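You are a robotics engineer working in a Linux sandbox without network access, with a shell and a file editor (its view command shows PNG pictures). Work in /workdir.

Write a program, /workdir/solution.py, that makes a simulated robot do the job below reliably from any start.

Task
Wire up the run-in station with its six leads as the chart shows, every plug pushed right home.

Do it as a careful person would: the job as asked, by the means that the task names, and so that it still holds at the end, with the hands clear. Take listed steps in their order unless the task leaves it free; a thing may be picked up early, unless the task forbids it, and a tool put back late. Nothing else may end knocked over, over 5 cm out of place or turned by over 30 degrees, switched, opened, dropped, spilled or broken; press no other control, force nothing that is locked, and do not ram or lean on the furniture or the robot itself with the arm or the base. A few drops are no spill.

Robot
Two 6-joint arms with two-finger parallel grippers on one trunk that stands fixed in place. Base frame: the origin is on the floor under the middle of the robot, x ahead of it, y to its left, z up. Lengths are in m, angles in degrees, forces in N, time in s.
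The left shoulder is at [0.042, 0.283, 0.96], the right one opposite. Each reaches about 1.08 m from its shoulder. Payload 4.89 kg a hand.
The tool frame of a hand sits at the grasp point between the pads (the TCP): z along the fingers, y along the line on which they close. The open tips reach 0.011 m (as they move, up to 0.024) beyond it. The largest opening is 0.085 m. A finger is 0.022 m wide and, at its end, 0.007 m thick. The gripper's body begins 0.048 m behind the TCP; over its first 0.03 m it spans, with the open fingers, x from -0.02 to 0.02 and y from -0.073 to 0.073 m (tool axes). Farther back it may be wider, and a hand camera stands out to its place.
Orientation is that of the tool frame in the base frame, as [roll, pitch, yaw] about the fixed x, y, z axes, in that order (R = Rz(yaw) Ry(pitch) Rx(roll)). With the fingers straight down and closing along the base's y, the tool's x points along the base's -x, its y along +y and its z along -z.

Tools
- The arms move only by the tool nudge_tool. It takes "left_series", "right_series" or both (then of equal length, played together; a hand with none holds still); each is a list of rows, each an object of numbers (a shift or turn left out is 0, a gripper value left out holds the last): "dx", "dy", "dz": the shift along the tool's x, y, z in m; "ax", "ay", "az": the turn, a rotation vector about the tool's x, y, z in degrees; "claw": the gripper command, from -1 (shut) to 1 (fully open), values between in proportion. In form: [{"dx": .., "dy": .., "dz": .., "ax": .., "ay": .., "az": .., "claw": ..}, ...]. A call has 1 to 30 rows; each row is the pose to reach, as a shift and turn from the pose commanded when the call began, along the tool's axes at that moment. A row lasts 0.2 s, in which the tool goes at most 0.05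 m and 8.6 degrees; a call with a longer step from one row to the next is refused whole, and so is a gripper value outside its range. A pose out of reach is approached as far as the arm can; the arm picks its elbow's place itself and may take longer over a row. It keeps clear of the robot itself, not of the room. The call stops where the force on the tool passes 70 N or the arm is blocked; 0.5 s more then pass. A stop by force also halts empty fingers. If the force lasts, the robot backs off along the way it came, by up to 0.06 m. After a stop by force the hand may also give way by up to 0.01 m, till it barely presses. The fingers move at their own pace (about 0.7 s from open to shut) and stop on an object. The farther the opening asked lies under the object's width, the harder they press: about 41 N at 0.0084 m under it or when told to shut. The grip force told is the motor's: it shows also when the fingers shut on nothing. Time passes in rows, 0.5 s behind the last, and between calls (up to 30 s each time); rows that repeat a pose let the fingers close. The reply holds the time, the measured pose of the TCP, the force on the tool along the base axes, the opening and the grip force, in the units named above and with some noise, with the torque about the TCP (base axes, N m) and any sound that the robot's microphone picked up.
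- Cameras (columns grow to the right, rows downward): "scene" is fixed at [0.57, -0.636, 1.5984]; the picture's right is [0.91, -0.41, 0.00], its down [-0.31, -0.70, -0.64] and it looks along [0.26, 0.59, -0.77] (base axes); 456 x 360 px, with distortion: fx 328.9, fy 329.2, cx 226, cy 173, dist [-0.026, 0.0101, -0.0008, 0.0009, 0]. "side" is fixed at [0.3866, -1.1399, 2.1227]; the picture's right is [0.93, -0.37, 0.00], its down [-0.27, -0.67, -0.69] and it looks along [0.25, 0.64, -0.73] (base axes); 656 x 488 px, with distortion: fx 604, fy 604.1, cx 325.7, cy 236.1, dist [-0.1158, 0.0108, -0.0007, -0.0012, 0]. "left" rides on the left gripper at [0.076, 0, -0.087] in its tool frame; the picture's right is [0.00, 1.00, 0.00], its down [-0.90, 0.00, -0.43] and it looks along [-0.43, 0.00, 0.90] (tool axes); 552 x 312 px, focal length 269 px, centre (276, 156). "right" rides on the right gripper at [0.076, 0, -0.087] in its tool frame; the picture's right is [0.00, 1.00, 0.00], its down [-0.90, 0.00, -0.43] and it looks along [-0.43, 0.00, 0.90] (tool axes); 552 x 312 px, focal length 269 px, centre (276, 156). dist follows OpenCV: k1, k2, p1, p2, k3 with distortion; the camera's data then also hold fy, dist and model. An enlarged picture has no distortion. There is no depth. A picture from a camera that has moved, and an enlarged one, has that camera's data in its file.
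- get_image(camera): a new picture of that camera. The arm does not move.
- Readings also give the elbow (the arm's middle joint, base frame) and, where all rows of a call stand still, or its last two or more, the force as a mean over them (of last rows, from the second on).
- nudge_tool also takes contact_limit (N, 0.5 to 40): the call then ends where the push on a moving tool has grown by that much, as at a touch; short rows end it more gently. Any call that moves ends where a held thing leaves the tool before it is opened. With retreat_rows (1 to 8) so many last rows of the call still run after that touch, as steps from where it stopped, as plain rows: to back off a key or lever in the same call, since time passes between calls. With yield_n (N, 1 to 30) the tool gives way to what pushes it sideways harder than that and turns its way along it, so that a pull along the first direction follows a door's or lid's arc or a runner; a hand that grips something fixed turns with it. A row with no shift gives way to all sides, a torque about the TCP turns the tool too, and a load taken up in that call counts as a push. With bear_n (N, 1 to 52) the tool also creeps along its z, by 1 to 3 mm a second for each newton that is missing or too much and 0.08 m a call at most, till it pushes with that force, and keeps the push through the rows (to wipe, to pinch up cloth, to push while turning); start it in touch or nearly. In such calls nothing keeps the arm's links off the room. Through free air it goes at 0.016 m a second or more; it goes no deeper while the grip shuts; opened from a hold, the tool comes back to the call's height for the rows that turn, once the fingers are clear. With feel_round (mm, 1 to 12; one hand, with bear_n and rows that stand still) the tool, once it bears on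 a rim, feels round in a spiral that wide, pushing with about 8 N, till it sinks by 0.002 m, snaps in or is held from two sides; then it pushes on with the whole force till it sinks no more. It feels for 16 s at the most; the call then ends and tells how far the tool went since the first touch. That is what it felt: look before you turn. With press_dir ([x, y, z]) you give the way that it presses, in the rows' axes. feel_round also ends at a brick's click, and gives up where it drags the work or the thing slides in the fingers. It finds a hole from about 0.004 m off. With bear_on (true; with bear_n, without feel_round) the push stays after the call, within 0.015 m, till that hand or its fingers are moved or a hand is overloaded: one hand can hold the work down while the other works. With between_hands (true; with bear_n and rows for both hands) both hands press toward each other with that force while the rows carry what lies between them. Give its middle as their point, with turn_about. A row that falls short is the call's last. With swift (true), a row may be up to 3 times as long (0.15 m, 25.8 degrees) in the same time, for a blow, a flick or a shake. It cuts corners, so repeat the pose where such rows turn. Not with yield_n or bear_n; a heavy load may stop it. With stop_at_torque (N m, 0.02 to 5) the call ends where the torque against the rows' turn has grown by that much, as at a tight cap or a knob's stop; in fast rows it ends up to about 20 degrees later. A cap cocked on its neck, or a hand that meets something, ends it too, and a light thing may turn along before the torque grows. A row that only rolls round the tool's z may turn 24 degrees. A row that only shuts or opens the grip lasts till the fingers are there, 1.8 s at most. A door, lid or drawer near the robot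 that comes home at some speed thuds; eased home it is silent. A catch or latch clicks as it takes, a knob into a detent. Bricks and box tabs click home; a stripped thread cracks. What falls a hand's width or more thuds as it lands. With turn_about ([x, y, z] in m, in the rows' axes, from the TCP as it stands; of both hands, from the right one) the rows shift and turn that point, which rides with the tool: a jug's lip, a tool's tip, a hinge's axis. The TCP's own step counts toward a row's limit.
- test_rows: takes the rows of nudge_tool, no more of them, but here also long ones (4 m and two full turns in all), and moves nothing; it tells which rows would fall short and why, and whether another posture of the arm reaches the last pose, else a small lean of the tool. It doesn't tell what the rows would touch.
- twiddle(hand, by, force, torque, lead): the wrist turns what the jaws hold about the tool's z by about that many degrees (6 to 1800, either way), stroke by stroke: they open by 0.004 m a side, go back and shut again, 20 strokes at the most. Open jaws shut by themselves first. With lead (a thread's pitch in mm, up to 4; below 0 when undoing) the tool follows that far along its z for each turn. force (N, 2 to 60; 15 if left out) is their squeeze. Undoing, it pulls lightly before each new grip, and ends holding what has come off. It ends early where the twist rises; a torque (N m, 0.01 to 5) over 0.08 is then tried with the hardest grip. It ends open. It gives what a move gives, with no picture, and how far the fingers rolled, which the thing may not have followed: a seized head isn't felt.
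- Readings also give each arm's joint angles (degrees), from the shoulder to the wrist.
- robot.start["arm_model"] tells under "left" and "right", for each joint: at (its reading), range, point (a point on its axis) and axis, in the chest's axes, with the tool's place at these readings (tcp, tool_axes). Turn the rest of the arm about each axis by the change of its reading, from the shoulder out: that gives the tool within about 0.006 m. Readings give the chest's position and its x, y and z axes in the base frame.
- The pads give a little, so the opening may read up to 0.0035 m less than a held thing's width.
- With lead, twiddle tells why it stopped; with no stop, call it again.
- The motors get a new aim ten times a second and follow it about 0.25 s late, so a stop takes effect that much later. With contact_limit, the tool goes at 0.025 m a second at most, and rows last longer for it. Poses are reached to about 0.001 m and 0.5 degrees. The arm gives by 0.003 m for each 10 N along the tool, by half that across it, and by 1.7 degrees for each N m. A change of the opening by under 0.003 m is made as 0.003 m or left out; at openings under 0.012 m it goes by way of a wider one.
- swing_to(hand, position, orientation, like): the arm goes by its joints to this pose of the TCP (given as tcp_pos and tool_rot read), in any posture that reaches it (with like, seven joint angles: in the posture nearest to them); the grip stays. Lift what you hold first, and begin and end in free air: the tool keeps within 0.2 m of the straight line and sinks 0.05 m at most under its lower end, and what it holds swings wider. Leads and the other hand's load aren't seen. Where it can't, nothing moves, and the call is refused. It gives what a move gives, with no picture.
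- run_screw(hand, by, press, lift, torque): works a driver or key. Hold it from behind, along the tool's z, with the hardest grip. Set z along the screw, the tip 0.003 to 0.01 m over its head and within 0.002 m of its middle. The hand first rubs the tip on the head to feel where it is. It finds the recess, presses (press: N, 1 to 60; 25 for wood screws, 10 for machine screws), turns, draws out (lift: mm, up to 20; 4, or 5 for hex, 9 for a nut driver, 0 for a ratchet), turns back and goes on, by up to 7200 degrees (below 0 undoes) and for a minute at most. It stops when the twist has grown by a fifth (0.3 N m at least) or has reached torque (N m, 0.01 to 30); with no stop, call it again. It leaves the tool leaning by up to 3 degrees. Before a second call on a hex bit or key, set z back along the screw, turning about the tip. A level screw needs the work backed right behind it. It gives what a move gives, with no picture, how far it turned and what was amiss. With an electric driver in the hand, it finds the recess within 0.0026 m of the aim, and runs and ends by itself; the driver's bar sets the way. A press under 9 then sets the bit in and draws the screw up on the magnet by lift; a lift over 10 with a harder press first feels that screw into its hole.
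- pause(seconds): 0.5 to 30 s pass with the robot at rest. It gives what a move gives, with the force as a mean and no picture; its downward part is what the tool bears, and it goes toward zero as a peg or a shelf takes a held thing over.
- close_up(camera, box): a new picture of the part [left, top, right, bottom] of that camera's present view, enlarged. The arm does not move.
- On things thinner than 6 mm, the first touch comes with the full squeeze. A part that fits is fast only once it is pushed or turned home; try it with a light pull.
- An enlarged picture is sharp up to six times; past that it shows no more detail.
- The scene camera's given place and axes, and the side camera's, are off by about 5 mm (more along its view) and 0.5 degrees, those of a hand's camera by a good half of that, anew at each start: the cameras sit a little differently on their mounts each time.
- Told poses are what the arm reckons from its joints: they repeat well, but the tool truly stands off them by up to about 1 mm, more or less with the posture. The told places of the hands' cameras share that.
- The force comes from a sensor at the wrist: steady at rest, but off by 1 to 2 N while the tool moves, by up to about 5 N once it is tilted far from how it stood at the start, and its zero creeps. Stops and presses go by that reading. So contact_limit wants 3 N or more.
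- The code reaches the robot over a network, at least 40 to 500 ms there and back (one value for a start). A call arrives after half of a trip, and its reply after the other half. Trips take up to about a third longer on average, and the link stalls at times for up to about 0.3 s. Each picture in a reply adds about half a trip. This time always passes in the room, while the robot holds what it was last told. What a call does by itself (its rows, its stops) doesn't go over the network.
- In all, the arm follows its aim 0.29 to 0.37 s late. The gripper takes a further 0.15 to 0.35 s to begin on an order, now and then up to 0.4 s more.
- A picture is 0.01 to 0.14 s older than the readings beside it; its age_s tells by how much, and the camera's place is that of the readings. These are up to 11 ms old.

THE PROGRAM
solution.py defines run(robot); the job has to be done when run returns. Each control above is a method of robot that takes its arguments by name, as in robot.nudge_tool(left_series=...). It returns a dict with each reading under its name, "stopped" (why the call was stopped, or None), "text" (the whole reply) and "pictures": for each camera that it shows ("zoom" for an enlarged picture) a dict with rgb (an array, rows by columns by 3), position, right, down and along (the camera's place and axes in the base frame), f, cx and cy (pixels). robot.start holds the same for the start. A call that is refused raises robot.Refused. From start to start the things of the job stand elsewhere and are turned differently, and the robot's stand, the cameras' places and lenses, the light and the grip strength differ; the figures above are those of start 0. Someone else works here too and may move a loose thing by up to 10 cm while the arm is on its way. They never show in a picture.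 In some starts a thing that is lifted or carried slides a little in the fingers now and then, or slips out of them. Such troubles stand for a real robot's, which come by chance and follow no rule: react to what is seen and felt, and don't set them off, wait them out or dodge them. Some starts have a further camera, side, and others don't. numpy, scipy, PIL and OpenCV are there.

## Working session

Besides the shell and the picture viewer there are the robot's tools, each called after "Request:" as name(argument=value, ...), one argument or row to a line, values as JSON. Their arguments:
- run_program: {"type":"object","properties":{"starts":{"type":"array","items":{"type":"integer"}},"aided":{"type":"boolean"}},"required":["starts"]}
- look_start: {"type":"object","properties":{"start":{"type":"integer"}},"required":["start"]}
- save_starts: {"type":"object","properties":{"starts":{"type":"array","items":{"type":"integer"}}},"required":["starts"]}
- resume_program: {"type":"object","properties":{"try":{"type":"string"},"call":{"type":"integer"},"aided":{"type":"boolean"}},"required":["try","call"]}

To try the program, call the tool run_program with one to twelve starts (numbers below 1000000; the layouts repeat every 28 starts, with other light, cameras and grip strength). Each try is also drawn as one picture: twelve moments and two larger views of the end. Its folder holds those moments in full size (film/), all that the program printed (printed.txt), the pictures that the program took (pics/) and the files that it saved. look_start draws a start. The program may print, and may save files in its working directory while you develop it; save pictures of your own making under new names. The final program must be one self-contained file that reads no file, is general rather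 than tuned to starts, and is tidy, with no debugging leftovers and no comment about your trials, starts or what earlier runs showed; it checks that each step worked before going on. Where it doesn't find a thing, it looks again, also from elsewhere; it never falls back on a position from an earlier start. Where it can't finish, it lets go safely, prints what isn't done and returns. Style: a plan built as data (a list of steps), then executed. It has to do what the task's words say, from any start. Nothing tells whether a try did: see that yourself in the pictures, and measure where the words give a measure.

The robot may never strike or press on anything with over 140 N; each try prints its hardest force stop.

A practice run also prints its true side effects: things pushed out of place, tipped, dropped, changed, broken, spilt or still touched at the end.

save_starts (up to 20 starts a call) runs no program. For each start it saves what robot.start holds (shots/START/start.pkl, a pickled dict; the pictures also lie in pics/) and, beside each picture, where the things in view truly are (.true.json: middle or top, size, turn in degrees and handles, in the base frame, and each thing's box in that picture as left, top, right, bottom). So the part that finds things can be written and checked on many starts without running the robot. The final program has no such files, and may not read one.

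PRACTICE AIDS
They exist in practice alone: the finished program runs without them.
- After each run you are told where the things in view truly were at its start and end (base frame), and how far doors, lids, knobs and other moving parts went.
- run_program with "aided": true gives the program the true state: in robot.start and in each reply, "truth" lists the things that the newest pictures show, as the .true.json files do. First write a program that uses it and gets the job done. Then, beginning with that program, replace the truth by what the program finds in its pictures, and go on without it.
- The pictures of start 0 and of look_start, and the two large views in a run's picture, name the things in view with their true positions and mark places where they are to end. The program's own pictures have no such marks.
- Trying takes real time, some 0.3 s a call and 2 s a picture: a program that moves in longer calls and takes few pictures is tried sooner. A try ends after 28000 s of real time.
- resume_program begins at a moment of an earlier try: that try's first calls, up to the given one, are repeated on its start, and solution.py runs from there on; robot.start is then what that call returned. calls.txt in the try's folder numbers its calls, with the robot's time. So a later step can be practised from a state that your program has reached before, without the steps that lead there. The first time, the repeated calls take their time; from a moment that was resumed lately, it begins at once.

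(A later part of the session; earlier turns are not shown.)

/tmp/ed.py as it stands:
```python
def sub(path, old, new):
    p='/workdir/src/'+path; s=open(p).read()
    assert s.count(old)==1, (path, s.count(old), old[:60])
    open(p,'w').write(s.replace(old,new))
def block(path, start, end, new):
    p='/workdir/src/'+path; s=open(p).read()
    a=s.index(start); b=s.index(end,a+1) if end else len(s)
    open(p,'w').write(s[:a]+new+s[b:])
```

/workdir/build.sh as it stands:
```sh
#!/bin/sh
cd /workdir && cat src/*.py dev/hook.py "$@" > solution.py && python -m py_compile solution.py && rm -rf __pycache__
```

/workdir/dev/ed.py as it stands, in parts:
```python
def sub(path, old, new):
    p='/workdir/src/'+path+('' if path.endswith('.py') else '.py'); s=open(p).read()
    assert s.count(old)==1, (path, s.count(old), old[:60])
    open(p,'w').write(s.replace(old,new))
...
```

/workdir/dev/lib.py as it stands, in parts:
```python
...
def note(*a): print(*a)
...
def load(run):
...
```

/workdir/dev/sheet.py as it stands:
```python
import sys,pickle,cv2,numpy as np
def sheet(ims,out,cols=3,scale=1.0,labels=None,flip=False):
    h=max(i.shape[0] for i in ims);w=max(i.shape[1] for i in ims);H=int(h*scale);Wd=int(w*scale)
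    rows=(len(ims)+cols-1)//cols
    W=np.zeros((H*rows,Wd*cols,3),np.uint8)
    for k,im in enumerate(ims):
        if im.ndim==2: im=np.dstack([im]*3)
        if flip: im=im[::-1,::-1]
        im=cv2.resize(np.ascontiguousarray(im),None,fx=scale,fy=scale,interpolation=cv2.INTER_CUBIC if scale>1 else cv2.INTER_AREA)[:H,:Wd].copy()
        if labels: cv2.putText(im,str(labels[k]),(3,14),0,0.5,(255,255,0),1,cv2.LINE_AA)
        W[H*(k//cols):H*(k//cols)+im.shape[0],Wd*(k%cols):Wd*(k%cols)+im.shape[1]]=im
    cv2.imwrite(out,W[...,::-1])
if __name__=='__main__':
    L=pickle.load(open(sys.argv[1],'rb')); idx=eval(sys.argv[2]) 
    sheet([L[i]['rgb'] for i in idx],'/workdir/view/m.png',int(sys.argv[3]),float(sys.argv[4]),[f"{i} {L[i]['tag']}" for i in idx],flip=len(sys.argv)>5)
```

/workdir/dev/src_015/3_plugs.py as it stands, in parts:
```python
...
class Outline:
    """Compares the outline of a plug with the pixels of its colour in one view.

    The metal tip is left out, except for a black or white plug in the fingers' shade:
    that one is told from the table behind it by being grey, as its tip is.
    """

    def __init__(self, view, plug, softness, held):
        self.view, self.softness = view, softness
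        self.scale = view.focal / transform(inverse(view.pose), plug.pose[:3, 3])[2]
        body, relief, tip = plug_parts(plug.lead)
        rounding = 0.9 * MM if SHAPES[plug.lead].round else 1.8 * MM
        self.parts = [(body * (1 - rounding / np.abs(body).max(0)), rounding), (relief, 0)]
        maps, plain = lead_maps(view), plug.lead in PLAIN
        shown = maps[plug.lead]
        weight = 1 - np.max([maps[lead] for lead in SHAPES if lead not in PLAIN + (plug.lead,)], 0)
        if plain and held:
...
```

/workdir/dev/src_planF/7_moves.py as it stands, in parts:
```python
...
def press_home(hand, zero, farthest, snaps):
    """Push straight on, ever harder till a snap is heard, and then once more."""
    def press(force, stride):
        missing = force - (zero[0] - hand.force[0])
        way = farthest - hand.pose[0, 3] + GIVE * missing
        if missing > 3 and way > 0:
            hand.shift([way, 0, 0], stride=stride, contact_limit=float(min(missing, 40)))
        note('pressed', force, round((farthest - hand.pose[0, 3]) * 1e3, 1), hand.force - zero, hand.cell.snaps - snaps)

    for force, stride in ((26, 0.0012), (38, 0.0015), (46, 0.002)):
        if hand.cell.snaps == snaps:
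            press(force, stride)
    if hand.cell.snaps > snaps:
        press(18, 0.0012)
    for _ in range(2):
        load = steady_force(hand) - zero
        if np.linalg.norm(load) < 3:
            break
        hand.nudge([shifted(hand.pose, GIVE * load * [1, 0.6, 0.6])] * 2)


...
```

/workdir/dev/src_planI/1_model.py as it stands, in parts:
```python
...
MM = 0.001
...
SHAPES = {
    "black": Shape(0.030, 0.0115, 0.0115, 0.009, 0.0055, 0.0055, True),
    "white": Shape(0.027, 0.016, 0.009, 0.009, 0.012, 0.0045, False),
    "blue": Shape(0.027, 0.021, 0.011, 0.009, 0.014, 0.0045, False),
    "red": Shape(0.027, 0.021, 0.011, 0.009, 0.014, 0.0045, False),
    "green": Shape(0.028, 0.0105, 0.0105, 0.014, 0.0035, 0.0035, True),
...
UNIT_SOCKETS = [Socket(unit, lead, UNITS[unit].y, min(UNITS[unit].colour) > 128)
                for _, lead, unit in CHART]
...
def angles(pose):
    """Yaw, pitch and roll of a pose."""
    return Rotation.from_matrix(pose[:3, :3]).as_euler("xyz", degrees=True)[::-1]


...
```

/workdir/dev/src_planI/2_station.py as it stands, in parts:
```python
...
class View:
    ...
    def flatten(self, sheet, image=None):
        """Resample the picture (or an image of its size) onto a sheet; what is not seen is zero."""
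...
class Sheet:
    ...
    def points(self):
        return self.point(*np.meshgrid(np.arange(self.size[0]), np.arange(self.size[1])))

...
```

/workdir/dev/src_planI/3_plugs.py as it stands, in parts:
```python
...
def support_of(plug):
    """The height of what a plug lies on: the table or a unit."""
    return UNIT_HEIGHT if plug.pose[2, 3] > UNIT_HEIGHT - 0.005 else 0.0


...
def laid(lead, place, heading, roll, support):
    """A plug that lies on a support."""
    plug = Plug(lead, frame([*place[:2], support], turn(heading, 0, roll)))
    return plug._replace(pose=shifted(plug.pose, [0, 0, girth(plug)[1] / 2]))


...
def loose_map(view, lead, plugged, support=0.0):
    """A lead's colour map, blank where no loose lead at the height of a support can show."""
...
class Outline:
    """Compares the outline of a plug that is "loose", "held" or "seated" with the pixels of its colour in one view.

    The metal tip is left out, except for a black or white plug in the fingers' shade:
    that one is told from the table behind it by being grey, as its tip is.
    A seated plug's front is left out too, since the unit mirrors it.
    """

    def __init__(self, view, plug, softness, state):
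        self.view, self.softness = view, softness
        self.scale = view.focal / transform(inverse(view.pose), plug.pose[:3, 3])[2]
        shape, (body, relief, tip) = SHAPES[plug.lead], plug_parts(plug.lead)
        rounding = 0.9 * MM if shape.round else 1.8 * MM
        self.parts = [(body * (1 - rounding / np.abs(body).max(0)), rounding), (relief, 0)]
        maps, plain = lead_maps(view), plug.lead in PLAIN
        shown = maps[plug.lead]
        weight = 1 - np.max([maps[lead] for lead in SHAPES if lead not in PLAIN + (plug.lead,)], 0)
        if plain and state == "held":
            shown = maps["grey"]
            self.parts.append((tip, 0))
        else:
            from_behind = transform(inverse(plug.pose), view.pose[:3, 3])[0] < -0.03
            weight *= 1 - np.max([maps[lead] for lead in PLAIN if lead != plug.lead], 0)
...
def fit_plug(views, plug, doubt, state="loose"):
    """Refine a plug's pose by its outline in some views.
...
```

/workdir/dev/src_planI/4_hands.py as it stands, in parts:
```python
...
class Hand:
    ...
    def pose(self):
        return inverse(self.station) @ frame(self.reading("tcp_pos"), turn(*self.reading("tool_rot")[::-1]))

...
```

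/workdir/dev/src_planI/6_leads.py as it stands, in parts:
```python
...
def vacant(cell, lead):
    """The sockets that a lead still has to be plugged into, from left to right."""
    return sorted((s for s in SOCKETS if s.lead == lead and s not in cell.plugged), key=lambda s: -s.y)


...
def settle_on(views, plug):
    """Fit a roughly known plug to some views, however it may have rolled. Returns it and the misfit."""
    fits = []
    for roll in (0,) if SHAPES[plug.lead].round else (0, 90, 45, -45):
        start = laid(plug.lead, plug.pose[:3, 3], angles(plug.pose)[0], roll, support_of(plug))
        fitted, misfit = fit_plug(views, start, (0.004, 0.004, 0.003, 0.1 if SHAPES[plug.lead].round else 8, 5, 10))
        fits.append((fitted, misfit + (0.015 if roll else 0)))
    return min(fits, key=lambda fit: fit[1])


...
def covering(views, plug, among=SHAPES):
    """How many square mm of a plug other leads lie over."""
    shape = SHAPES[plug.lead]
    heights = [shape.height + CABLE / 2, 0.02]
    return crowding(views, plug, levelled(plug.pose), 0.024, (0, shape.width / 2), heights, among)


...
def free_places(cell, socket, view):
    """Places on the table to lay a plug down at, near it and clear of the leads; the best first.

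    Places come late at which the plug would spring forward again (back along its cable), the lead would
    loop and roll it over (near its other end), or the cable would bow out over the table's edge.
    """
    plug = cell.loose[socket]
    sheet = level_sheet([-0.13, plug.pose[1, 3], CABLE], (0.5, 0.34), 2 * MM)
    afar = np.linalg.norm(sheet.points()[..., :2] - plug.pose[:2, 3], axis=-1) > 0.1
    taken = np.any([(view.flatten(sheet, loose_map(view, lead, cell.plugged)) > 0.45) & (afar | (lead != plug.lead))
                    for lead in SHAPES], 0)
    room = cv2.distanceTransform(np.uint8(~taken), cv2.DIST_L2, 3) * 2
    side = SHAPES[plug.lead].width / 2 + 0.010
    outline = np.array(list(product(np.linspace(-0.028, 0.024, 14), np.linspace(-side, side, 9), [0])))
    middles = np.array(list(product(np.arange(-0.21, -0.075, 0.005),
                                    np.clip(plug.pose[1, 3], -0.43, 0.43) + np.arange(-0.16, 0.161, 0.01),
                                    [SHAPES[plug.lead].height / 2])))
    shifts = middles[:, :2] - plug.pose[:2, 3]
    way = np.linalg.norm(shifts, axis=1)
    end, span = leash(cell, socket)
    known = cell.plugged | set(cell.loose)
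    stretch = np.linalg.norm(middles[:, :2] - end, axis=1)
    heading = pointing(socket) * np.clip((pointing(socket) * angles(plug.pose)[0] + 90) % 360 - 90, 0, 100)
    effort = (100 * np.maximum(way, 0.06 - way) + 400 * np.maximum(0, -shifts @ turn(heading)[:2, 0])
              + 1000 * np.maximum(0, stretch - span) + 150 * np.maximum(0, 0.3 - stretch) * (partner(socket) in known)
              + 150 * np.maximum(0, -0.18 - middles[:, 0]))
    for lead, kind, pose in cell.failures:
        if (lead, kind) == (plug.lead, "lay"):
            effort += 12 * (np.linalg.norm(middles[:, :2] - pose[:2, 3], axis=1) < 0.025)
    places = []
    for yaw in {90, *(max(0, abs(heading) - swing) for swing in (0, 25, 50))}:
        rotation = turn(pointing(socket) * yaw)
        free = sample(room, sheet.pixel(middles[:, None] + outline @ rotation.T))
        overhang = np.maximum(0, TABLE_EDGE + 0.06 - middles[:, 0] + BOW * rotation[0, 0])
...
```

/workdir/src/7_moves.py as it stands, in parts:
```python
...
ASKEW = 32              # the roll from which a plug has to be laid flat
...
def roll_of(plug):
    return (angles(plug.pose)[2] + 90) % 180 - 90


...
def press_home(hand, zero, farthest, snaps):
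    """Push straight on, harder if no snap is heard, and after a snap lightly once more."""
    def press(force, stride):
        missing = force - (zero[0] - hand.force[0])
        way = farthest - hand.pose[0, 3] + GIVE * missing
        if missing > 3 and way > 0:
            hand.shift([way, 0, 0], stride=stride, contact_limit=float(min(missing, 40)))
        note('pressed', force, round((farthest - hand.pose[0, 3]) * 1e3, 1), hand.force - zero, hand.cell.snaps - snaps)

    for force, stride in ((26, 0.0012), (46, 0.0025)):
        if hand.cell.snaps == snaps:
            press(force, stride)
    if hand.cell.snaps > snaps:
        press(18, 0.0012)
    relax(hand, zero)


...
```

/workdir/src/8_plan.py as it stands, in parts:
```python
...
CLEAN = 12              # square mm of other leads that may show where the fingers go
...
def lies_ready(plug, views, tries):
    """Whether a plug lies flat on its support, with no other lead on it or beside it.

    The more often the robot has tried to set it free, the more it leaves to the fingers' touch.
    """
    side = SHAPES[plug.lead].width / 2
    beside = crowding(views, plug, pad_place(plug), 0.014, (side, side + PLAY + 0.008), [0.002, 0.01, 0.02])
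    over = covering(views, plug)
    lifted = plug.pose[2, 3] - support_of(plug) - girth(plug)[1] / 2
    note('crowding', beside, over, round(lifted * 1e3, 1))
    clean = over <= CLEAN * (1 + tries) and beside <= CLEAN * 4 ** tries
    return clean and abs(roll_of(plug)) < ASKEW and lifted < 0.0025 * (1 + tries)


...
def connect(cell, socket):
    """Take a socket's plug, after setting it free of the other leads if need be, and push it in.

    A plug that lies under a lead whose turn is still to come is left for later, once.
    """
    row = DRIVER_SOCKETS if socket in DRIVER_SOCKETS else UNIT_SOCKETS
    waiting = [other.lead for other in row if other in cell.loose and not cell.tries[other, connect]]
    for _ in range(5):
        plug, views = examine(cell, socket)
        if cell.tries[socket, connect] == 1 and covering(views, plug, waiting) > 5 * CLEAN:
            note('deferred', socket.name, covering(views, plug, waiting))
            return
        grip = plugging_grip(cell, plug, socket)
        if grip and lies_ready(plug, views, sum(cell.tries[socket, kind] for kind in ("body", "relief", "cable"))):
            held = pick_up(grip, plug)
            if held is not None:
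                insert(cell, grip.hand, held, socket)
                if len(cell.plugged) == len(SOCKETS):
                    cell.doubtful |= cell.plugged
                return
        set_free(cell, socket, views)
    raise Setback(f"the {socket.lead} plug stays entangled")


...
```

```bash
cd /workdir/dev; cat ed.py; python - <<'E'
from ed import *
sub('3_plugs','''    """Compares the outline of a plug that is "loose", "held" or "seated" with the pixels of its colour in one view.

    The metal tip is left out, except for a black or white plug in the fingers' shade:
    that one is told from the table behind it by being grey, as its tip is.
    A seated plug's front is left out too, since the unit mirrors it.
    """
''','''    """Compares the outline of a plug with the pixels of its colour in one view.

    The plug is "loose", "held", "seated" or "tinted": flat on the table, whose colour its lower sides take on.
    The metal tip is left out, except for a black or white plug in the fingers' shade:
    that one is told from the table behind it by being grey, as its tip is.
    A seated plug's front is left out too, since the unit mirrors it.
    """
''')
sub('3_plugs','''        self.parts = [(body * (1 - rounding / np.abs(body).max(0)), rounding), (relief, 0)]
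''','''        core = body * (1 - rounding / np.abs(body).max(0))
        self.parts = [(np.maximum(core, [-1, -1, 1.3 * MM]) if state == "tinted" else core, rounding), (relief, 0)]
''')
sub('6_leads','''    fits = []
    for roll in (0,) if SHAPES[plug.lead].round else (0, 90, 45, -45):
        start = laid(plug.lead, plug.pose[:3, 3], angles(plug.pose)[0], roll, support_of(plug))
        fitted, misfit = fit_plug(views, start, (0.004, 0.004, 0.003, 0.1 if SHAPES[plug.lead].round else 8, 5, 10))
        fits.append((fitted, misfit + (0.015 if roll else 0)))
''','''    is_round, fits = SHAPES[plug.lead].round, []
    guesses = [(roll, "loose") for roll in ((0,) if is_round else (0, 90, 45, -45))]
    for roll, state in guesses + [(0, "tinted")] * (plug.lead == "white"):
        start = laid(plug.lead, plug.pose[:3, 3], angles(plug.pose)[0], roll, support_of(plug))
        fitted, misfit = fit_plug(views, start, (0.004, 0.004, 0.003, 0.1 if is_round else 8, 5, 10), state)
        fits.append((fitted, misfit + (0.015 if roll else 0)))
''')
sub('6_leads','''    loop and roll it over (near its other end), or the cable would bow out over the table's edge.
    """''','''    loop and roll it over (near its other end), the cable would bow out over the table's edge,
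    or a loose lead that rides along on the plug would come near that edge.
    """''')
sub('6_leads','''    afar = np.linalg.norm(sheet.points()[..., :2] - plug.pose[:2, 3], axis=-1) > 0.1
    taken = np.any([(view.flatten(sheet, loose_map(view, lead, cell.plugged)) > 0.45) & (afar | (lead != plug.lead))
                    for lead in SHAPES], 0)
''','''    away = np.linalg.norm(sheet.points()[..., :2] - plug.pose[:2, 3], axis=-1)
    shown = {lead: view.flatten(sheet, loose_map(view, lead, cell.plugged)) > 0.45 for lead in SHAPES}
    shown[plug.lead] &= away > 0.1
    taken = np.any(list(shown.values()), 0)
    rider = any(len(vacant(cell, lead)) == 2 and shown[lead][away < 0.03].sum() > 15 for lead in SHAPES)
''')
sub('6_leads','''              + 150 * np.maximum(0, -0.18 - middles[:, 0]))''','''              + 150 * np.maximum(0, -0.18 - middles[:, 0]) + 600 * np.maximum(0, -0.15 - middles[:, 0]) * rider)''')
sub('8_plan','''    return clean and abs(roll_of(plug)) < ASKEW and lifted''','''    return clean and abs(roll_of(plug)) < ASKEW + 8 * tries and lifted''')
sub('8_plan','''    A plug that lies under a lead whose turn is still to come is left for later, once.
''','''    A plug that lies under a lead whose turn is still to come is left for later, once,
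    and that lead is to be drawn outward again.
''')
sub('8_plan','''            note('deferred', socket.name, covering(views, plug, waiting))
''','''            note('deferred', socket.name, covering(views, plug, waiting))
            cell.hauled -= {other for other in UNIT_SOCKETS if covering(views, plug, [other.lead]) > 2 * CLEAN}
''')
sub('7_moves','(46, 0.0025)','(46, 0.002)')
E
cd /workdir; ./build.sh; cd dev; python - <<'E'
from lib import *
import re
for run,ns in (('034_start202',[196,199,202,205,208,221,224,227,231,234,241,245,248,251,254,276]),('034_start201',[84]),('026_start174',[57,94,110,131,149,183]),('026_start183',[65]),('022_start167',[217,221]),('021_start131',[121])):
    V=load(run); L=open(f'/workdir/runs/{run}/notes.txt').read().splitlines()
    for l in L:
        w=l.split()
        if w[2]=='examined' and w[3]=='white' and int(w[1][1:]) in ns:
            p,a=[[float(x) for x in s.split()] for s in re.findall(r'\[([^\]]*)\]',l)[:2]]; n=int(w[1][1:])
            f,m=settle_on(V[n-2:n],laid('white',np.array(p)*MM,a[0],0,0)); print(run,n,round(roll_of(f)),round(f.pose[2,3]*1e3,1),round(m,3))
E
```

```text
def sub(path, old, new):
    p='/workdir/src/'+path+('' if path.endswith('.py') else '.py'); s=open(p).read()
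    assert s.count(old)==1, (path, s.count(old), old[:60])
    open(p,'w').write(s.replace(old,new))
def block(path, start, end, new):
    p='/workdir/src/'+path+('' if path.endswith('.py') else '.py'); s=open(p).read()
    a=s.index(start); b=s.index(end,a+1) if end else len(s)
    open(p,'w').write(s[:a]+new+s[b:])
034_start202 196 4 5.8 0.187
034_start202 199 4 5.4 0.151
034_start202 202 5 6.4 0.208
034_start202 205 10 7.7 0.221
034_start202 208 10 6.9 0.198
034_start202 221 10 7.4 0.174
034_start202 224 10 6.3 0.172
034_start202 227 11 6.5 0.173
034_start202 231 11 6.1 0.164
034_start202 234 11 6.2 0.168
034_start202 241 11 6.6 0.165
034_start202 245 5 5.7 0.167
034_start202 248 10 7.0 0.189
034_start202 251 10 6.5 0.186
034_start202 254 10 7.1 0.183
034_start202 276 14 5.9 0.144
034_start201 84 6 6.3 0.181
026_start174 57 0 4.5 1.0
026_start174 94 0 4.5 1.0
026_start174 110 0 4.5 1.0
026_start174 131 0 4.5 1.0
026_start174 149 0 4.5 1.0
026_start174 183 0 4.5 1.0
026_start183 65 1 6.2 0.17
022_start167 217 1 6.0 0.195
022_start167 221 1 7.6 0.25
021_start131 121 0 5.4 0.124
```

Request:
run_program(
  starts=[199,212,213,214,215,216,217,218,219,220,221,222],
)

```text
start 199: the program ran to its end; ended at 2264 s after 957 calls; force stops 0; side effects: none; picture: runs/035_start199/film.png
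truly, at the start (base frame, m): black station lead middle [0.694, -0.068, 0.744]; black lead plug middle [0.659, 0.194, 0.746], turned 7.0 degrees; black lead plug middle [0.737, -0.329, 0.746], turned -174.0 degrees; white station lead middle [0.683, -0.047, 0.743]; white lead plug middle [0.7, 0.216, 0.744], turned -1.0 degrees; white lead plug middle [0.691, -0.307, 0.744], turned -168.0 degrees; blue station lead middle [0.759, -0.188, 0.743]; blue lead plug middle [0.739, 0.074, 0.746], turned 17.0 degrees; blue lead plug middle [0.75, -0.453, 0.745], turned 179.0 degrees; red station lead middle [0.777, 0.073, 0.743]; red lead plug middle [0.806, 0.337, 0.745], turned -6.0 degrees; red lead plug middle [0.745, -0.19, 0.745], turned 173.0 degrees; green station lead middle [0.784, -0.114, 0.745]; green lead plug middle [0.711, 0.136, 0.748], turned 35.0 degrees; green lead plug middle [0.8, -0.38, 0.745], turned -179.0 degrees; yellow station lead middle [0.685, -0.189, 0.744]
truly, at the end (base frame, m): black station lead middle [0.703, 0.136, 0.754]; black lead plug middle [0.824, 0.285, 0.774], turned -90.0 degrees; black lead plug middle [0.824, -0.005, 0.774], turned -90.0 degrees; white station lead middle [0.753, -0.003, 0.762]; white lead plug middle [0.824, 0.185, 0.774], turned -90.0 degrees; white lead plug middle [0.824, -0.044, 0.773], turned -88.0 degrees; blue station lead middle [0.708, -0.22, 0.755]; blue lead plug middle [0.824, -0.081, 0.774], turned -90.0 degrees; blue lead plug middle [0.824, -0.283, 0.774], turned -90.0 degrees; red station lead middle [0.705, -0.028, 0.756]; red lead plug middle [0.824, 0.083, 0.774], turned -90.0 degrees; red lead plug middle [0.824, -0.119, 0.774], turned -91.0 degrees; green station lead middle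 [0.706, -0.263, 0.755]; green lead plug middle [0.827, -0.157, 0.774], turned -91.0 degrees; green lead plug middle [0.827, -0.38, 0.774], turned -90.0 degrees; yellow station lead middle [0.702, -0.332, 0.756]
All twelve plugs are home.
t 2264 snaps 12 {'rake': 1, 'move aside': 19, 'brushed': 2, 'deferred': 1, 'SETBACK': 1}

start 212: the program ran to its end; ended at 1323 s after 595 calls; force stops 0; side effects: none; picture: runs/035_start212/film.png
truly, at the start (base frame, m): black station lead middle [0.616, 0.029, 0.743]; black lead plug middle [0.616, 0.294, 0.746], turned 0.0 degrees; black lead plug middle [0.614, -0.236, 0.746], turned 180.0 degrees; white station lead middle [0.654, -0.07, 0.742]; white lead plug middle [0.69, 0.193, 0.744], turned -8.0 degrees; white lead plug middle [0.618, -0.333, 0.744], turned 172.0 degrees; blue station lead middle [0.763, -0.221, 0.743]; blue lead plug middle [0.77, 0.044, 0.745], turned -1.0 degrees; blue lead plug middle [0.756, -0.486, 0.745], turned 179.0 degrees; red station lead middle [0.824, 0.069, 0.743]; red lead plug middle [0.827, 0.334, 0.745], turned -1.0 degrees; red lead plug middle [0.827, -0.196, 0.745], turned 180.0 degrees; green station lead middle [0.808, -0.244, 0.743]; green lead plug middle [0.804, 0.024, 0.745], turned 0.0 degrees; green lead plug middle [0.808, -0.512, 0.745], turned -180.0 degrees; yellow station lead middle [0.688, -0.142, 0.743]
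truly, at the end (base frame, m): black station lead middle [0.702, 0.137, 0.756]; black lead plug middle [0.824, 0.285, 0.774], turned -90.0 degrees; black lead plug middle [0.824, -0.005, 0.774], turned -90.0 degrees; white station lead middle [0.698, 0.087, 0.756]; white lead plug middle [0.824, 0.185, 0.774], turned -90.0 degrees; white lead plug middle [0.824, -0.043, 0.774], turned -90.0 degrees; blue station lead middle [0.692, -0.182, 0.754]; blue lead plug middle [0.824, -0.081, 0.774], turned -90.0 degrees; blue lead plug middle [0.824, -0.283, 0.774], turned -90.0 degrees; red station lead middle [0.708, 0.011, 0.753]; red lead plug middle [0.824, 0.083, 0.774], turned -90.0 degrees; red lead plug middle [0.824, -0.119, 0.774], turned -90.0 degrees; green station lead middle [0.7, -0.292, 0.754]; green lead plug middle [0.827, -0.157, 0.774], turned -90.0 degrees; green lead plug middle [0.827, -0.38, 0.774], turned -90.0 degrees; yellow station lead middle [0.701, -0.335, 0.757]
All twelve plugs are home.
t 1323 snaps 12 {'rake': 3, 'move aside': 7, 'brushed': 1}

start 213: the program ran to its end; ended at 1337 s after 658 calls; force stops 1, the hardest at 104 N; side effects: none; picture: runs/035_start213/film.png
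truly, at the start (base frame, m): black station lead middle [0.662, 0.039, 0.743]; black lead plug middle [0.668, 0.303, 0.746], turned -1.0 degrees; black lead plug middle [0.657, -0.226, 0.746], turned 179.0 degrees; white station lead middle [0.732, -0.07, 0.742]; white lead plug middle [0.744, 0.193, 0.744], turned 0.0 degrees; white lead plug middle [0.732, -0.33, 0.744], turned -166.0 degrees; blue station lead middle [0.857, -0.241, 0.743]; blue lead plug middle [0.862, 0.024, 0.745], turned -2.0 degrees; blue lead plug middle [0.854, -0.507, 0.745], turned 179.0 degrees; red station lead middle [0.822, 0.014, 0.743]; red lead plug middle [0.852, 0.277, 0.745], turned -7.0 degrees; red lead plug middle [0.791, -0.25, 0.745], turned 173.0 degrees; green station lead middle [0.735, -0.146, 0.746]; green lead plug middle [0.679, 0.105, 0.745], turned -164.0 degrees; green lead plug middle [0.649, -0.355, 0.745], turned -64.0 degrees; yellow station lead middle [0.812, -0.364, 0.743]
truly, at the end (base frame, m): black station lead middle [0.752, 0.087, 0.756]; black lead plug middle [0.874, 0.235, 0.774], turned -90.0 degrees; black lead plug middle [0.874, -0.055, 0.774], turned -90.0 degrees; white station lead middle [0.748, 0.037, 0.755]; white lead plug middle [0.874, 0.135, 0.774], turned -90.0 degrees; white lead plug middle [0.874, -0.093, 0.774], turned -90.0 degrees; blue station lead middle [0.75, -0.235, 0.754]; blue lead plug middle [0.874, -0.131, 0.774], turned -91.0 degrees; blue lead plug middle [0.874, -0.333, 0.774], turned -90.0 degrees; red station lead middle [0.76, -0.051, 0.759]; red lead plug middle [0.874, 0.033, 0.774], turned -90.0 degrees; red lead plug middle [0.874, -0.17, 0.774], turned -86.0 degrees; green station lead middle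 [0.755, -0.344, 0.762]; green lead plug middle [0.877, -0.207, 0.774], turned 93.0 degrees; green lead plug middle [0.877, -0.43, 0.774], turned 88.0 degrees; yellow station lead middle [0.752, -0.385, 0.755]
All twelve plugs are home.
t 1337 snaps 12 {'rake': 3, 'move aside': 9, 'brushed': 1, 'SETBACK': 1}

start 214: the program ran to its end; ended at 1635 s after 743 calls; force stops 0; side effects: none; picture: runs/035_start214/film.png
truly, at the start (base frame, m): black station lead middle [0.634, -0.008, 0.743]; black lead plug middle [0.648, 0.256, 0.746], turned -3.0 degrees; black lead plug middle [0.619, -0.272, 0.746], turned 177.0 degrees; white station lead middle [0.776, 0.095, 0.743]; white lead plug middle [0.738, 0.358, 0.744], turned 8.0 degrees; white lead plug middle [0.808, -0.168, 0.745], turned -176.0 degrees; blue station lead middle [0.802, -0.163, 0.743]; blue lead plug middle [0.805, 0.103, 0.745], turned 0.0 degrees; blue lead plug middle [0.802, -0.428, 0.745], turned 180.0 degrees; red station lead middle [0.823, 0.0, 0.743]; red lead plug middle [0.81, 0.266, 0.745], turned 2.0 degrees; red lead plug middle [0.826, -0.264, 0.745], turned 173.0 degrees; green station lead middle [0.717, -0.223, 0.743]; green lead plug middle [0.712, 0.045, 0.745], turned 1.0 degrees; green lead plug middle [0.72, -0.491, 0.745], turned -179.0 degrees; yellow station lead middle [0.635, -0.222, 0.743]
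truly, at the end (base frame, m): black station lead middle [0.702, 0.14, 0.756]; black lead plug middle [0.824, 0.285, 0.774], turned -91.0 degrees; black lead plug middle [0.824, -0.005, 0.774], turned -90.0 degrees; white station lead middle [0.696, 0.071, 0.754]; white lead plug middle [0.824, 0.185, 0.773], turned -90.0 degrees; white lead plug middle [0.824, -0.043, 0.774], turned -89.0 degrees; blue station lead middle [0.705, -0.21, 0.755]; blue lead plug middle [0.824, -0.081, 0.774], turned -90.0 degrees; blue lead plug middle [0.824, -0.283, 0.774], turned -90.0 degrees; red station lead middle [0.711, 0.018, 0.752]; red lead plug middle [0.824, 0.083, 0.774], turned -90.0 degrees; red lead plug middle [0.824, -0.119, 0.773], turned -89.0 degrees; green station lead middle [0.701, -0.296, 0.756]; green lead plug middle [0.827, -0.157, 0.774], turned -90.0 degrees; green lead plug middle [0.827, -0.38, 0.774], turned -90.0 degrees; yellow station lead middle [0.701, -0.335, 0.755]
All twelve plugs are home.
t 1634 snaps 12 {'rake': 3, 'move aside': 11, 'brushed': 1, 'deferred': 1, 'SETBACK': 1}

start 215: the program ran to its end; ended at 2265 s after 1061 calls; force stops 0; side effects: none; picture: runs/035_start215/film.png
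truly, at the start (base frame, m): black station lead middle [0.803, -0.044, 0.743]; black lead plug middle [0.813, 0.22, 0.746], turned -3.0 degrees; black lead plug middle [0.792, -0.309, 0.746], turned 178.0 degrees; white station lead middle [0.736, 0.115, 0.742]; white lead plug middle [0.721, 0.379, 0.744], turned 0.0 degrees; white lead plug middle [0.75, -0.149, 0.744], turned -176.0 degrees; blue station lead middle [0.772, -0.117, 0.744]; blue lead plug middle [0.704, 0.139, 0.745], turned 18.0 degrees; blue lead plug middle [0.828, -0.376, 0.745], turned -166.0 degrees; red station lead middle [0.859, 0.051, 0.743]; red lead plug middle [0.87, 0.316, 0.745], turned -2.0 degrees; red lead plug middle [0.849, -0.214, 0.745], turned 178.0 degrees; green station lead middle [0.871, -0.246, 0.743]; green lead plug middle [0.881, 0.021, 0.745], turned -9.0 degrees; green lead plug middle [0.879, -0.514, 0.745], turned -178.0 degrees; yellow station lead middle [0.728, -0.124, 0.744]
truly, at the end (base frame, m): black station lead middle [0.752, 0.192, 0.756]; black lead plug middle [0.874, 0.335, 0.774], turned 90.0 degrees; black lead plug middle [0.874, 0.045, 0.774], turned 89.0 degrees; white station lead middle [0.744, 0.118, 0.756]; white lead plug middle [0.874, 0.235, 0.774], turned -90.0 degrees; white lead plug middle [0.874, 0.007, 0.774], turned -90.0 degrees; blue station lead middle [0.744, -0.149, 0.754]; blue lead plug middle [0.874, -0.031, 0.773], turned -90.0 degrees; blue lead plug middle [0.874, -0.233, 0.774], turned -90.0 degrees; red station lead middle [0.753, 0.052, 0.755]; red lead plug middle [0.874, 0.133, 0.774], turned -90.0 degrees; red lead plug middle [0.874, -0.069, 0.774], turned -90.0 degrees; green station lead middle [0.755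, -0.252, 0.758]; green lead plug middle [0.877, -0.107, 0.774], turned -90.0 degrees; green lead plug middle [0.877, -0.33, 0.774], turned -90.0 degrees; yellow station lead middle [0.757, -0.279, 0.756]
All twelve plugs are home.
t 2265 snaps 12 {'rake': 3, 'move aside': 21, 'brushed': 1, 'from behind': 1, 'deferred': 1, 'SETBACK': 1}

start 216: the program ran to its end; ended at 1636 s after 818 calls; force stops 0; side effects: none; picture: runs/035_start216/film.png
truly, at the start (base frame, m): black station lead middle [0.725, 0.162, 0.744]; black lead plug middle [0.78, 0.42, 0.746], turned -10.0 degrees; black lead plug middle [0.68, -0.096, 0.746], turned -179.0 degrees; white station lead middle [0.786, 0.138, 0.742]; white lead plug middle [0.837, 0.399, 0.744], turned -11.0 degrees; white lead plug middle [0.734, -0.122, 0.744], turned 169.0 degrees; blue station lead middle [0.855, -0.072, 0.743]; blue lead plug middle [0.845, 0.193, 0.745], turned 2.0 degrees; blue lead plug middle [0.866, -0.338, 0.745], turned -178.0 degrees; red station lead middle [0.811, 0.011, 0.743]; red lead plug middle [0.832, 0.276, 0.745], turned -5.0 degrees; red lead plug middle [0.789, -0.254, 0.745], turned 175.0 degrees; green station lead middle [0.846, -0.259, 0.743]; green lead plug middle [0.846, 0.009, 0.745], turned -4.0 degrees; green lead plug middle [0.85, -0.527, 0.745], turned -180.0 degrees; yellow station lead middle [0.697, -0.136, 0.743]
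truly, at the end (base frame, m): black station lead middle [0.752, 0.187, 0.757]; black lead plug middle [0.874, 0.335, 0.774], turned -90.0 degrees; black lead plug middle [0.874, 0.045, 0.774], turned -90.0 degrees; white station lead middle [0.749, 0.139, 0.755]; white lead plug middle [0.874, 0.235, 0.774], turned -90.0 degrees; white lead plug middle [0.874, 0.007, 0.774], turned -90.0 degrees; blue station lead middle [0.767, -0.172, 0.757]; blue lead plug middle [0.874, -0.031, 0.774], turned -90.0 degrees; blue lead plug middle [0.874, -0.233, 0.774], turned -90.0 degrees; red station lead middle [0.75, 0.047, 0.753]; red lead plug middle [0.874, 0.133, 0.774], turned -91.0 degrees; red lead plug middle [0.874, -0.07, 0.773], turned -89.0 degrees; green station lead middle [0.764, -0.251, 0.757]; green lead plug middle [0.877, -0.107, 0.774], turned -90.0 degrees; green lead plug middle [0.877, -0.33, 0.774], turned -89.0 degrees; yellow station lead middle [0.752, -0.282, 0.755]
All twelve plugs are home.
t 1636 snaps 12 {'rake': 2, 'move aside': 14, 'brushed': 5, 'SETBACK': 1}

start 217: the program ran to its end; ended at 2166 s after 1031 calls; force stops 0; side effects: none; picture: runs/035_start217/film.png
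truly, at the start (base frame, m): black station lead middle [0.617, 0.194, 0.743]; black lead plug middle [0.613, 0.459, 0.746], turned 1.0 degrees; black lead plug middle [0.621, -0.071, 0.746], turned -179.0 degrees; white station lead middle [0.805, 0.149, 0.742]; white lead plug middle [0.794, 0.414, 0.744], turned -1.0 degrees; white lead plug middle [0.81, -0.116, 0.744], turned -180.0 degrees; blue station lead middle [0.782, -0.031, 0.743]; blue lead plug middle [0.777, 0.233, 0.745], turned -3.0 degrees; blue lead plug middle [0.779, -0.295, 0.745], turned -179.0 degrees; red station lead middle [0.682, 0.12, 0.743]; red lead plug middle [0.735, 0.38, 0.745], turned -12.0 degrees; red lead plug middle [0.629, -0.14, 0.745], turned 168.0 degrees; green station lead middle [0.787, 0.042, 0.744]; green lead plug middle [0.831, 0.301, 0.745], turned 3.0 degrees; green lead plug middle [0.727, -0.216, 0.745], turned 171.0 degrees; yellow station lead middle [0.699, -0.113, 0.743]
truly, at the end (base frame, m): black station lead middle [0.702, 0.336, 0.758]; black lead plug middle [0.824, 0.485, 0.774], turned -90.0 degrees; black lead plug middle [0.824, 0.195, 0.774], turned -90.0 degrees; white station lead middle [0.697, 0.288, 0.753]; white lead plug middle [0.824, 0.385, 0.774], turned -90.0 degrees; white lead plug middle [0.824, 0.157, 0.774], turned -91.0 degrees; blue station lead middle [0.709, -0.017, 0.753]; blue lead plug middle [0.824, 0.119, 0.773], turned -90.0 degrees; blue lead plug middle [0.824, -0.083, 0.774], turned -90.0 degrees; red station lead middle [0.692, 0.177, 0.754]; red lead plug middle [0.824, 0.283, 0.774], turned -90.0 degrees; red lead plug middle [0.824, 0.081, 0.774], turned -90.0 degrees; green station lead middle [0.7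, -0.095, 0.755]; green lead plug middle [0.827, 0.043, 0.774], turned -90.0 degrees; green lead plug middle [0.827, -0.18, 0.774], turned -90.0 degrees; yellow station lead middle [0.701, -0.136, 0.755]
All twelve plugs are home.
t 2166 snaps 12 {'rake': 1, 'move aside': 16, 'brushed': 3, 'deferred': 2, 'SETBACK': 4}

start 218: the program ran to its end; ended at 1603 s after 803 calls; force stops 0; side effects: none; picture: runs/035_start218/film.png
truly, at the start (base frame, m): black station lead middle [0.757, 0.177, 0.744]; black lead plug middle [0.718, 0.439, 0.746], turned 9.0 degrees; black lead plug middle [0.811, -0.081, 0.747], turned -164.0 degrees; white station lead middle [0.675, 0.013, 0.742]; white lead plug middle [0.66, 0.278, 0.744], turned 3.0 degrees; white lead plug middle [0.689, -0.252, 0.744], turned -177.0 degrees; blue station lead middle [0.819, -0.158, 0.743]; blue lead plug middle [0.819, 0.107, 0.745], turned 0.0 degrees; blue lead plug middle [0.818, -0.424, 0.745], turned 180.0 degrees; red station lead middle [0.779, 0.069, 0.743]; red lead plug middle [0.808, 0.331, 0.745], turned -6.0 degrees; red lead plug middle [0.748, -0.193, 0.745], turned 174.0 degrees; green station lead middle [0.709, -0.152, 0.743]; green lead plug middle [0.712, 0.116, 0.745], turned -1.0 degrees; green lead plug middle [0.706, -0.42, 0.745], turned 179.0 degrees; yellow station lead middle [0.779, -0.26, 0.743]
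truly, at the end (base frame, m): black station lead middle [0.702, 0.189, 0.754]; black lead plug middle [0.824, 0.335, 0.773], turned -91.0 degrees; black lead plug middle [0.824, 0.045, 0.774], turned -90.0 degrees; white station lead middle [0.695, 0.115, 0.756]; white lead plug middle [0.824, 0.235, 0.774], turned -90.0 degrees; white lead plug middle [0.824, 0.007, 0.774], turned -90.0 degrees; blue station lead middle [0.692, -0.136, 0.753]; blue lead plug middle [0.824, -0.031, 0.773], turned -91.0 degrees; blue lead plug middle [0.824, -0.233, 0.774], turned -90.0 degrees; red station lead middle [0.705, 0.059, 0.753]; red lead plug middle [0.824, 0.133, 0.774], turned -90.0 degrees; red lead plug middle [0.824, -0.069, 0.774], turned -90.0 degrees; green station lead middle [0.694, -0.225, 0.755]; green lead plug middle [0.827, -0.107, 0.774], turned -90.0 degrees; green lead plug middle [0.827, -0.33, 0.774], turned -90.0 degrees; yellow station lead middle [0.701, -0.285, 0.753]
All twelve plugs are home.
t 1602 snaps 12 {'rake': 3, 'move aside': 12, 'brushed': 1, 'deferred': 1}

start 219: the program ran to its end; ended at 1830 s after 882 calls; force stops 0; side effects: none; picture: runs/035_start219/film.png
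truly, at the start (base frame, m): black station lead middle [0.644, 0.394, 0.743]; black lead plug middle [0.653, 0.658, 0.746], turned -2.0 degrees; black lead plug middle [0.634, 0.129, 0.746], turned 178.0 degrees; white station lead middle [0.731, 0.367, 0.742]; white lead plug middle [0.713, 0.632, 0.744], turned 4.0 degrees; white lead plug middle [0.748, 0.103, 0.744], turned -178.0 degrees; blue station lead middle [0.82, 0.192, 0.743]; blue lead plug middle [0.819, 0.457, 0.745], turned 0.0 degrees; blue lead plug middle [0.821, -0.074, 0.745], turned -180.0 degrees; red station lead middle [0.781, 0.398, 0.743]; red lead plug middle [0.753, 0.662, 0.745], turned 7.0 degrees; red lead plug middle [0.803, 0.133, 0.745], turned -178.0 degrees; green station lead middle [0.751, 0.287, 0.744]; green lead plug middle [0.779, 0.553, 0.746], turned -9.0 degrees; green lead plug middle [0.712, 0.023, 0.745], turned 173.0 degrees; yellow station lead middle [0.756, 0.079, 0.743]
truly, at the end (base frame, m): black station lead middle [0.702, 0.536, 0.756]; black lead plug middle [0.824, 0.685, 0.774], turned -90.0 degrees; black lead plug middle [0.824, 0.395, 0.774], turned -90.0 degrees; white station lead middle [0.696, 0.478, 0.755]; white lead plug middle [0.824, 0.585, 0.774], turned -90.0 degrees; white lead plug middle [0.824, 0.357, 0.774], turned -90.0 degrees; blue station lead middle [0.71, 0.179, 0.755]; blue lead plug middle [0.824, 0.319, 0.774], turned -89.0 degrees; blue lead plug middle [0.824, 0.117, 0.774], turned -89.0 degrees; red station lead middle [0.706, 0.408, 0.755]; red lead plug middle [0.824, 0.483, 0.774], turned -90.0 degrees; red lead plug middle [0.824, 0.281, 0.774], turned -90.0 degrees; green station lead middle [0.694, 0.127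, 0.757]; green lead plug middle [0.827, 0.243, 0.774], turned -90.0 degrees; green lead plug middle [0.827, 0.02, 0.774], turned -90.0 degrees; yellow station lead middle [0.703, 0.058, 0.754]
All twelve plugs are home.
t 1830 snaps 12 {'rake': 4, 'move aside': 16, 'deferred': 1, 'SETBACK': 1}

start 220: the program ran to its end; ended at 1436 s after 654 calls; force stops 0; side effects: none; picture: runs/035_start220/film.png
truly, at the start (base frame, m): black station lead middle [0.628, 0.175, 0.743]; black lead plug middle [0.619, 0.44, 0.746], turned 2.0 degrees; black lead plug middle [0.636, -0.089, 0.746], turned -178.0 degrees; white station lead middle [0.731, 0.054, 0.742]; white lead plug middle [0.723, 0.317, 0.744], turned 4.0 degrees; white lead plug middle [0.739, -0.21, 0.744], turned -179.0 degrees; blue station lead middle [0.76, -0.156, 0.743]; blue lead plug middle [0.788, 0.108, 0.745], turned -6.0 degrees; blue lead plug middle [0.731, -0.419, 0.745], turned 175.0 degrees; red station lead middle [0.813, 0.078, 0.743]; red lead plug middle [0.8, 0.343, 0.745], turned 3.0 degrees; red lead plug middle [0.826, -0.187, 0.745], turned -177.0 degrees; green station lead middle [0.78, -0.132, 0.744]; green lead plug middle [0.701, 0.123, 0.745], turned 15.0 degrees; green lead plug middle [0.83, -0.394, 0.745], turned -169.0 degrees; yellow station lead middle [0.757, -0.037, 0.744]
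truly, at the end (base frame, m): black station lead middle [0.702, 0.237, 0.756]; black lead plug middle [0.824, 0.385, 0.773], turned -90.0 degrees; black lead plug middle [0.824, 0.095, 0.774], turned -90.0 degrees; white station lead middle [0.698, 0.188, 0.755]; white lead plug middle [0.824, 0.285, 0.774], turned -90.0 degrees; white lead plug middle [0.824, 0.057, 0.774], turned -90.0 degrees; blue station lead middle [0.692, -0.085, 0.756]; blue lead plug middle [0.824, 0.019, 0.774], turned -90.0 degrees; blue lead plug middle [0.824, -0.183, 0.774], turned -90.0 degrees; red station lead middle [0.71, 0.118, 0.755]; red lead plug middle [0.824, 0.183, 0.774], turned -90.0 degrees; red lead plug middle [0.824, -0.019, 0.773], turned -90.0 degrees; green station lead middle [0.695, -0.169, 0.757]; green lead plug middle [0.827, -0.057, 0.774], turned 90.0 degrees; green lead plug middle [0.827, -0.28, 0.774], turned 91.0 degrees; yellow station lead middle [0.702, -0.233, 0.754]
All twelve plugs are home.
t 1436 snaps 12 {'rake': 3, 'move aside': 9, 'brushed': 1}

start 221: the program ran to its end; ended at 1627 s after 716 calls; force stops 0; side effects: none; picture: runs/035_start221/film.png
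truly, at the start (base frame, m): black station lead middle [0.684, 0.134, 0.743]; black lead plug middle [0.701, 0.398, 0.746], turned -4.0 degrees; black lead plug middle [0.666, -0.13, 0.746], turned 176.0 degrees; white station lead middle [0.782, 0.141, 0.742]; white lead plug middle [0.774, 0.405, 0.744], turned 0.0 degrees; white lead plug middle [0.785, -0.124, 0.744], turned -178.0 degrees; blue station lead middle [0.826, -0.058, 0.743]; blue lead plug middle [0.835, 0.207, 0.745], turned -2.0 degrees; blue lead plug middle [0.818, -0.323, 0.745], turned 177.0 degrees; red station lead middle [0.767, 0.062, 0.744]; red lead plug middle [0.801, 0.325, 0.745], turned -3.0 degrees; red lead plug middle [0.737, -0.202, 0.745], turned 175.0 degrees; green station lead middle [0.879, -0.087, 0.743]; green lead plug middle [0.871, 0.181, 0.745], turned 1.0 degrees; green lead plug middle [0.883, -0.355, 0.745], turned -180.0 degrees; yellow station lead middle [0.814, -0.171, 0.745]
truly, at the end (base frame, m): black station lead middle [0.752, 0.288, 0.756]; black lead plug middle [0.874, 0.435, 0.773], turned -90.0 degrees; black lead plug middle [0.874, 0.145, 0.774], turned -90.0 degrees; white station lead middle [0.75, 0.242, 0.753]; white lead plug middle [0.874, 0.335, 0.774], turned -90.0 degrees; white lead plug middle [0.874, 0.107, 0.774], turned -90.0 degrees; blue station lead middle [0.742, -0.034, 0.755]; blue lead plug middle [0.874, 0.069, 0.774], turned -90.0 degrees; blue lead plug middle [0.874, -0.133, 0.774], turned -90.0 degrees; red station lead middle [0.742, 0.133, 0.754]; red lead plug middle [0.874, 0.233, 0.774], turned -90.0 degrees; red lead plug middle [0.874, 0.031, 0.774], turned -90.0 degrees; green station lead middle [0.75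, -0.144, 0.753]; green lead plug middle [0.877, -0.007, 0.774], turned -90.0 degrees; green lead plug middle [0.877, -0.23, 0.774], turned -90.0 degrees; yellow station lead middle [0.751, -0.184, 0.757]
All twelve plugs are home.
t 1627 snaps 12 {'rake': 2, 'move aside': 12, 'brushed': 1}

start 222: the program ran to its end; ended at 1736 s after 748 calls; force stops 0; side effects: none; picture: runs/035_start222/film.png
truly, at the start (base frame, m): black station lead middle [0.627, 0.18, 0.743]; black lead plug middle [0.633, 0.444, 0.746], turned -1.0 degrees; black lead plug middle [0.62, -0.085, 0.746], turned 179.0 degrees; white station lead middle [0.723, 0.098, 0.742]; white lead plug middle [0.736, 0.361, 0.744], turned 4.0 degrees; white lead plug middle [0.684, -0.164, 0.744], turned 170.0 degrees; blue station lead middle [0.777, -0.112, 0.743]; blue lead plug middle [0.811, 0.151, 0.746], turned -12.0 degrees; blue lead plug middle [0.757, -0.377, 0.745], turned 176.0 degrees; red station lead middle [0.798, 0.181, 0.743]; red lead plug middle [0.773, 0.446, 0.745], turned 5.0 degrees; red lead plug middle [0.827, -0.082, 0.748], turned -179.0 degrees; green station lead middle [0.804, -0.241, 0.743]; green lead plug middle [0.828, 0.026, 0.746], turned -8.0 degrees; green lead plug middle [0.792, -0.509, 0.745], turned 179.0 degrees; yellow station lead middle [0.652, -0.002, 0.743]
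truly, at the end (base frame, m): black station lead middle [0.702, 0.236, 0.755]; black lead plug middle [0.823, 0.385, 0.773], turned -91.0 degrees; black lead plug middle [0.824, 0.095, 0.774], turned -90.0 degrees; white station lead middle [0.697, 0.185, 0.755]; white lead plug middle [0.824, 0.285, 0.774], turned -90.0 degrees; white lead plug middle [0.824, 0.057, 0.774], turned -90.0 degrees; blue station lead middle [0.692, -0.082, 0.754]; blue lead plug middle [0.824, 0.019, 0.774], turned -90.0 degrees; blue lead plug middle [0.824, -0.183, 0.774], turned -90.0 degrees; red station lead middle [0.705, 0.1, 0.752]; red lead plug middle [0.824, 0.183, 0.774], turned -91.0 degrees; red lead plug middle [0.824, -0.019, 0.774], turned -89.0 degrees; green station lead middle [0.701, -0.193, 0.753]; green lead plug middle [0.827, -0.057, 0.774], turned -90.0 degrees; green lead plug middle [0.827, -0.28, 0.774], turned -90.0 degrees; yellow station lead middle [0.701, -0.235, 0.756]
All twelve plugs are home.
t 1736 snaps 12 {'rake': 1, 'move aside': 12, 'brushed': 1}
```

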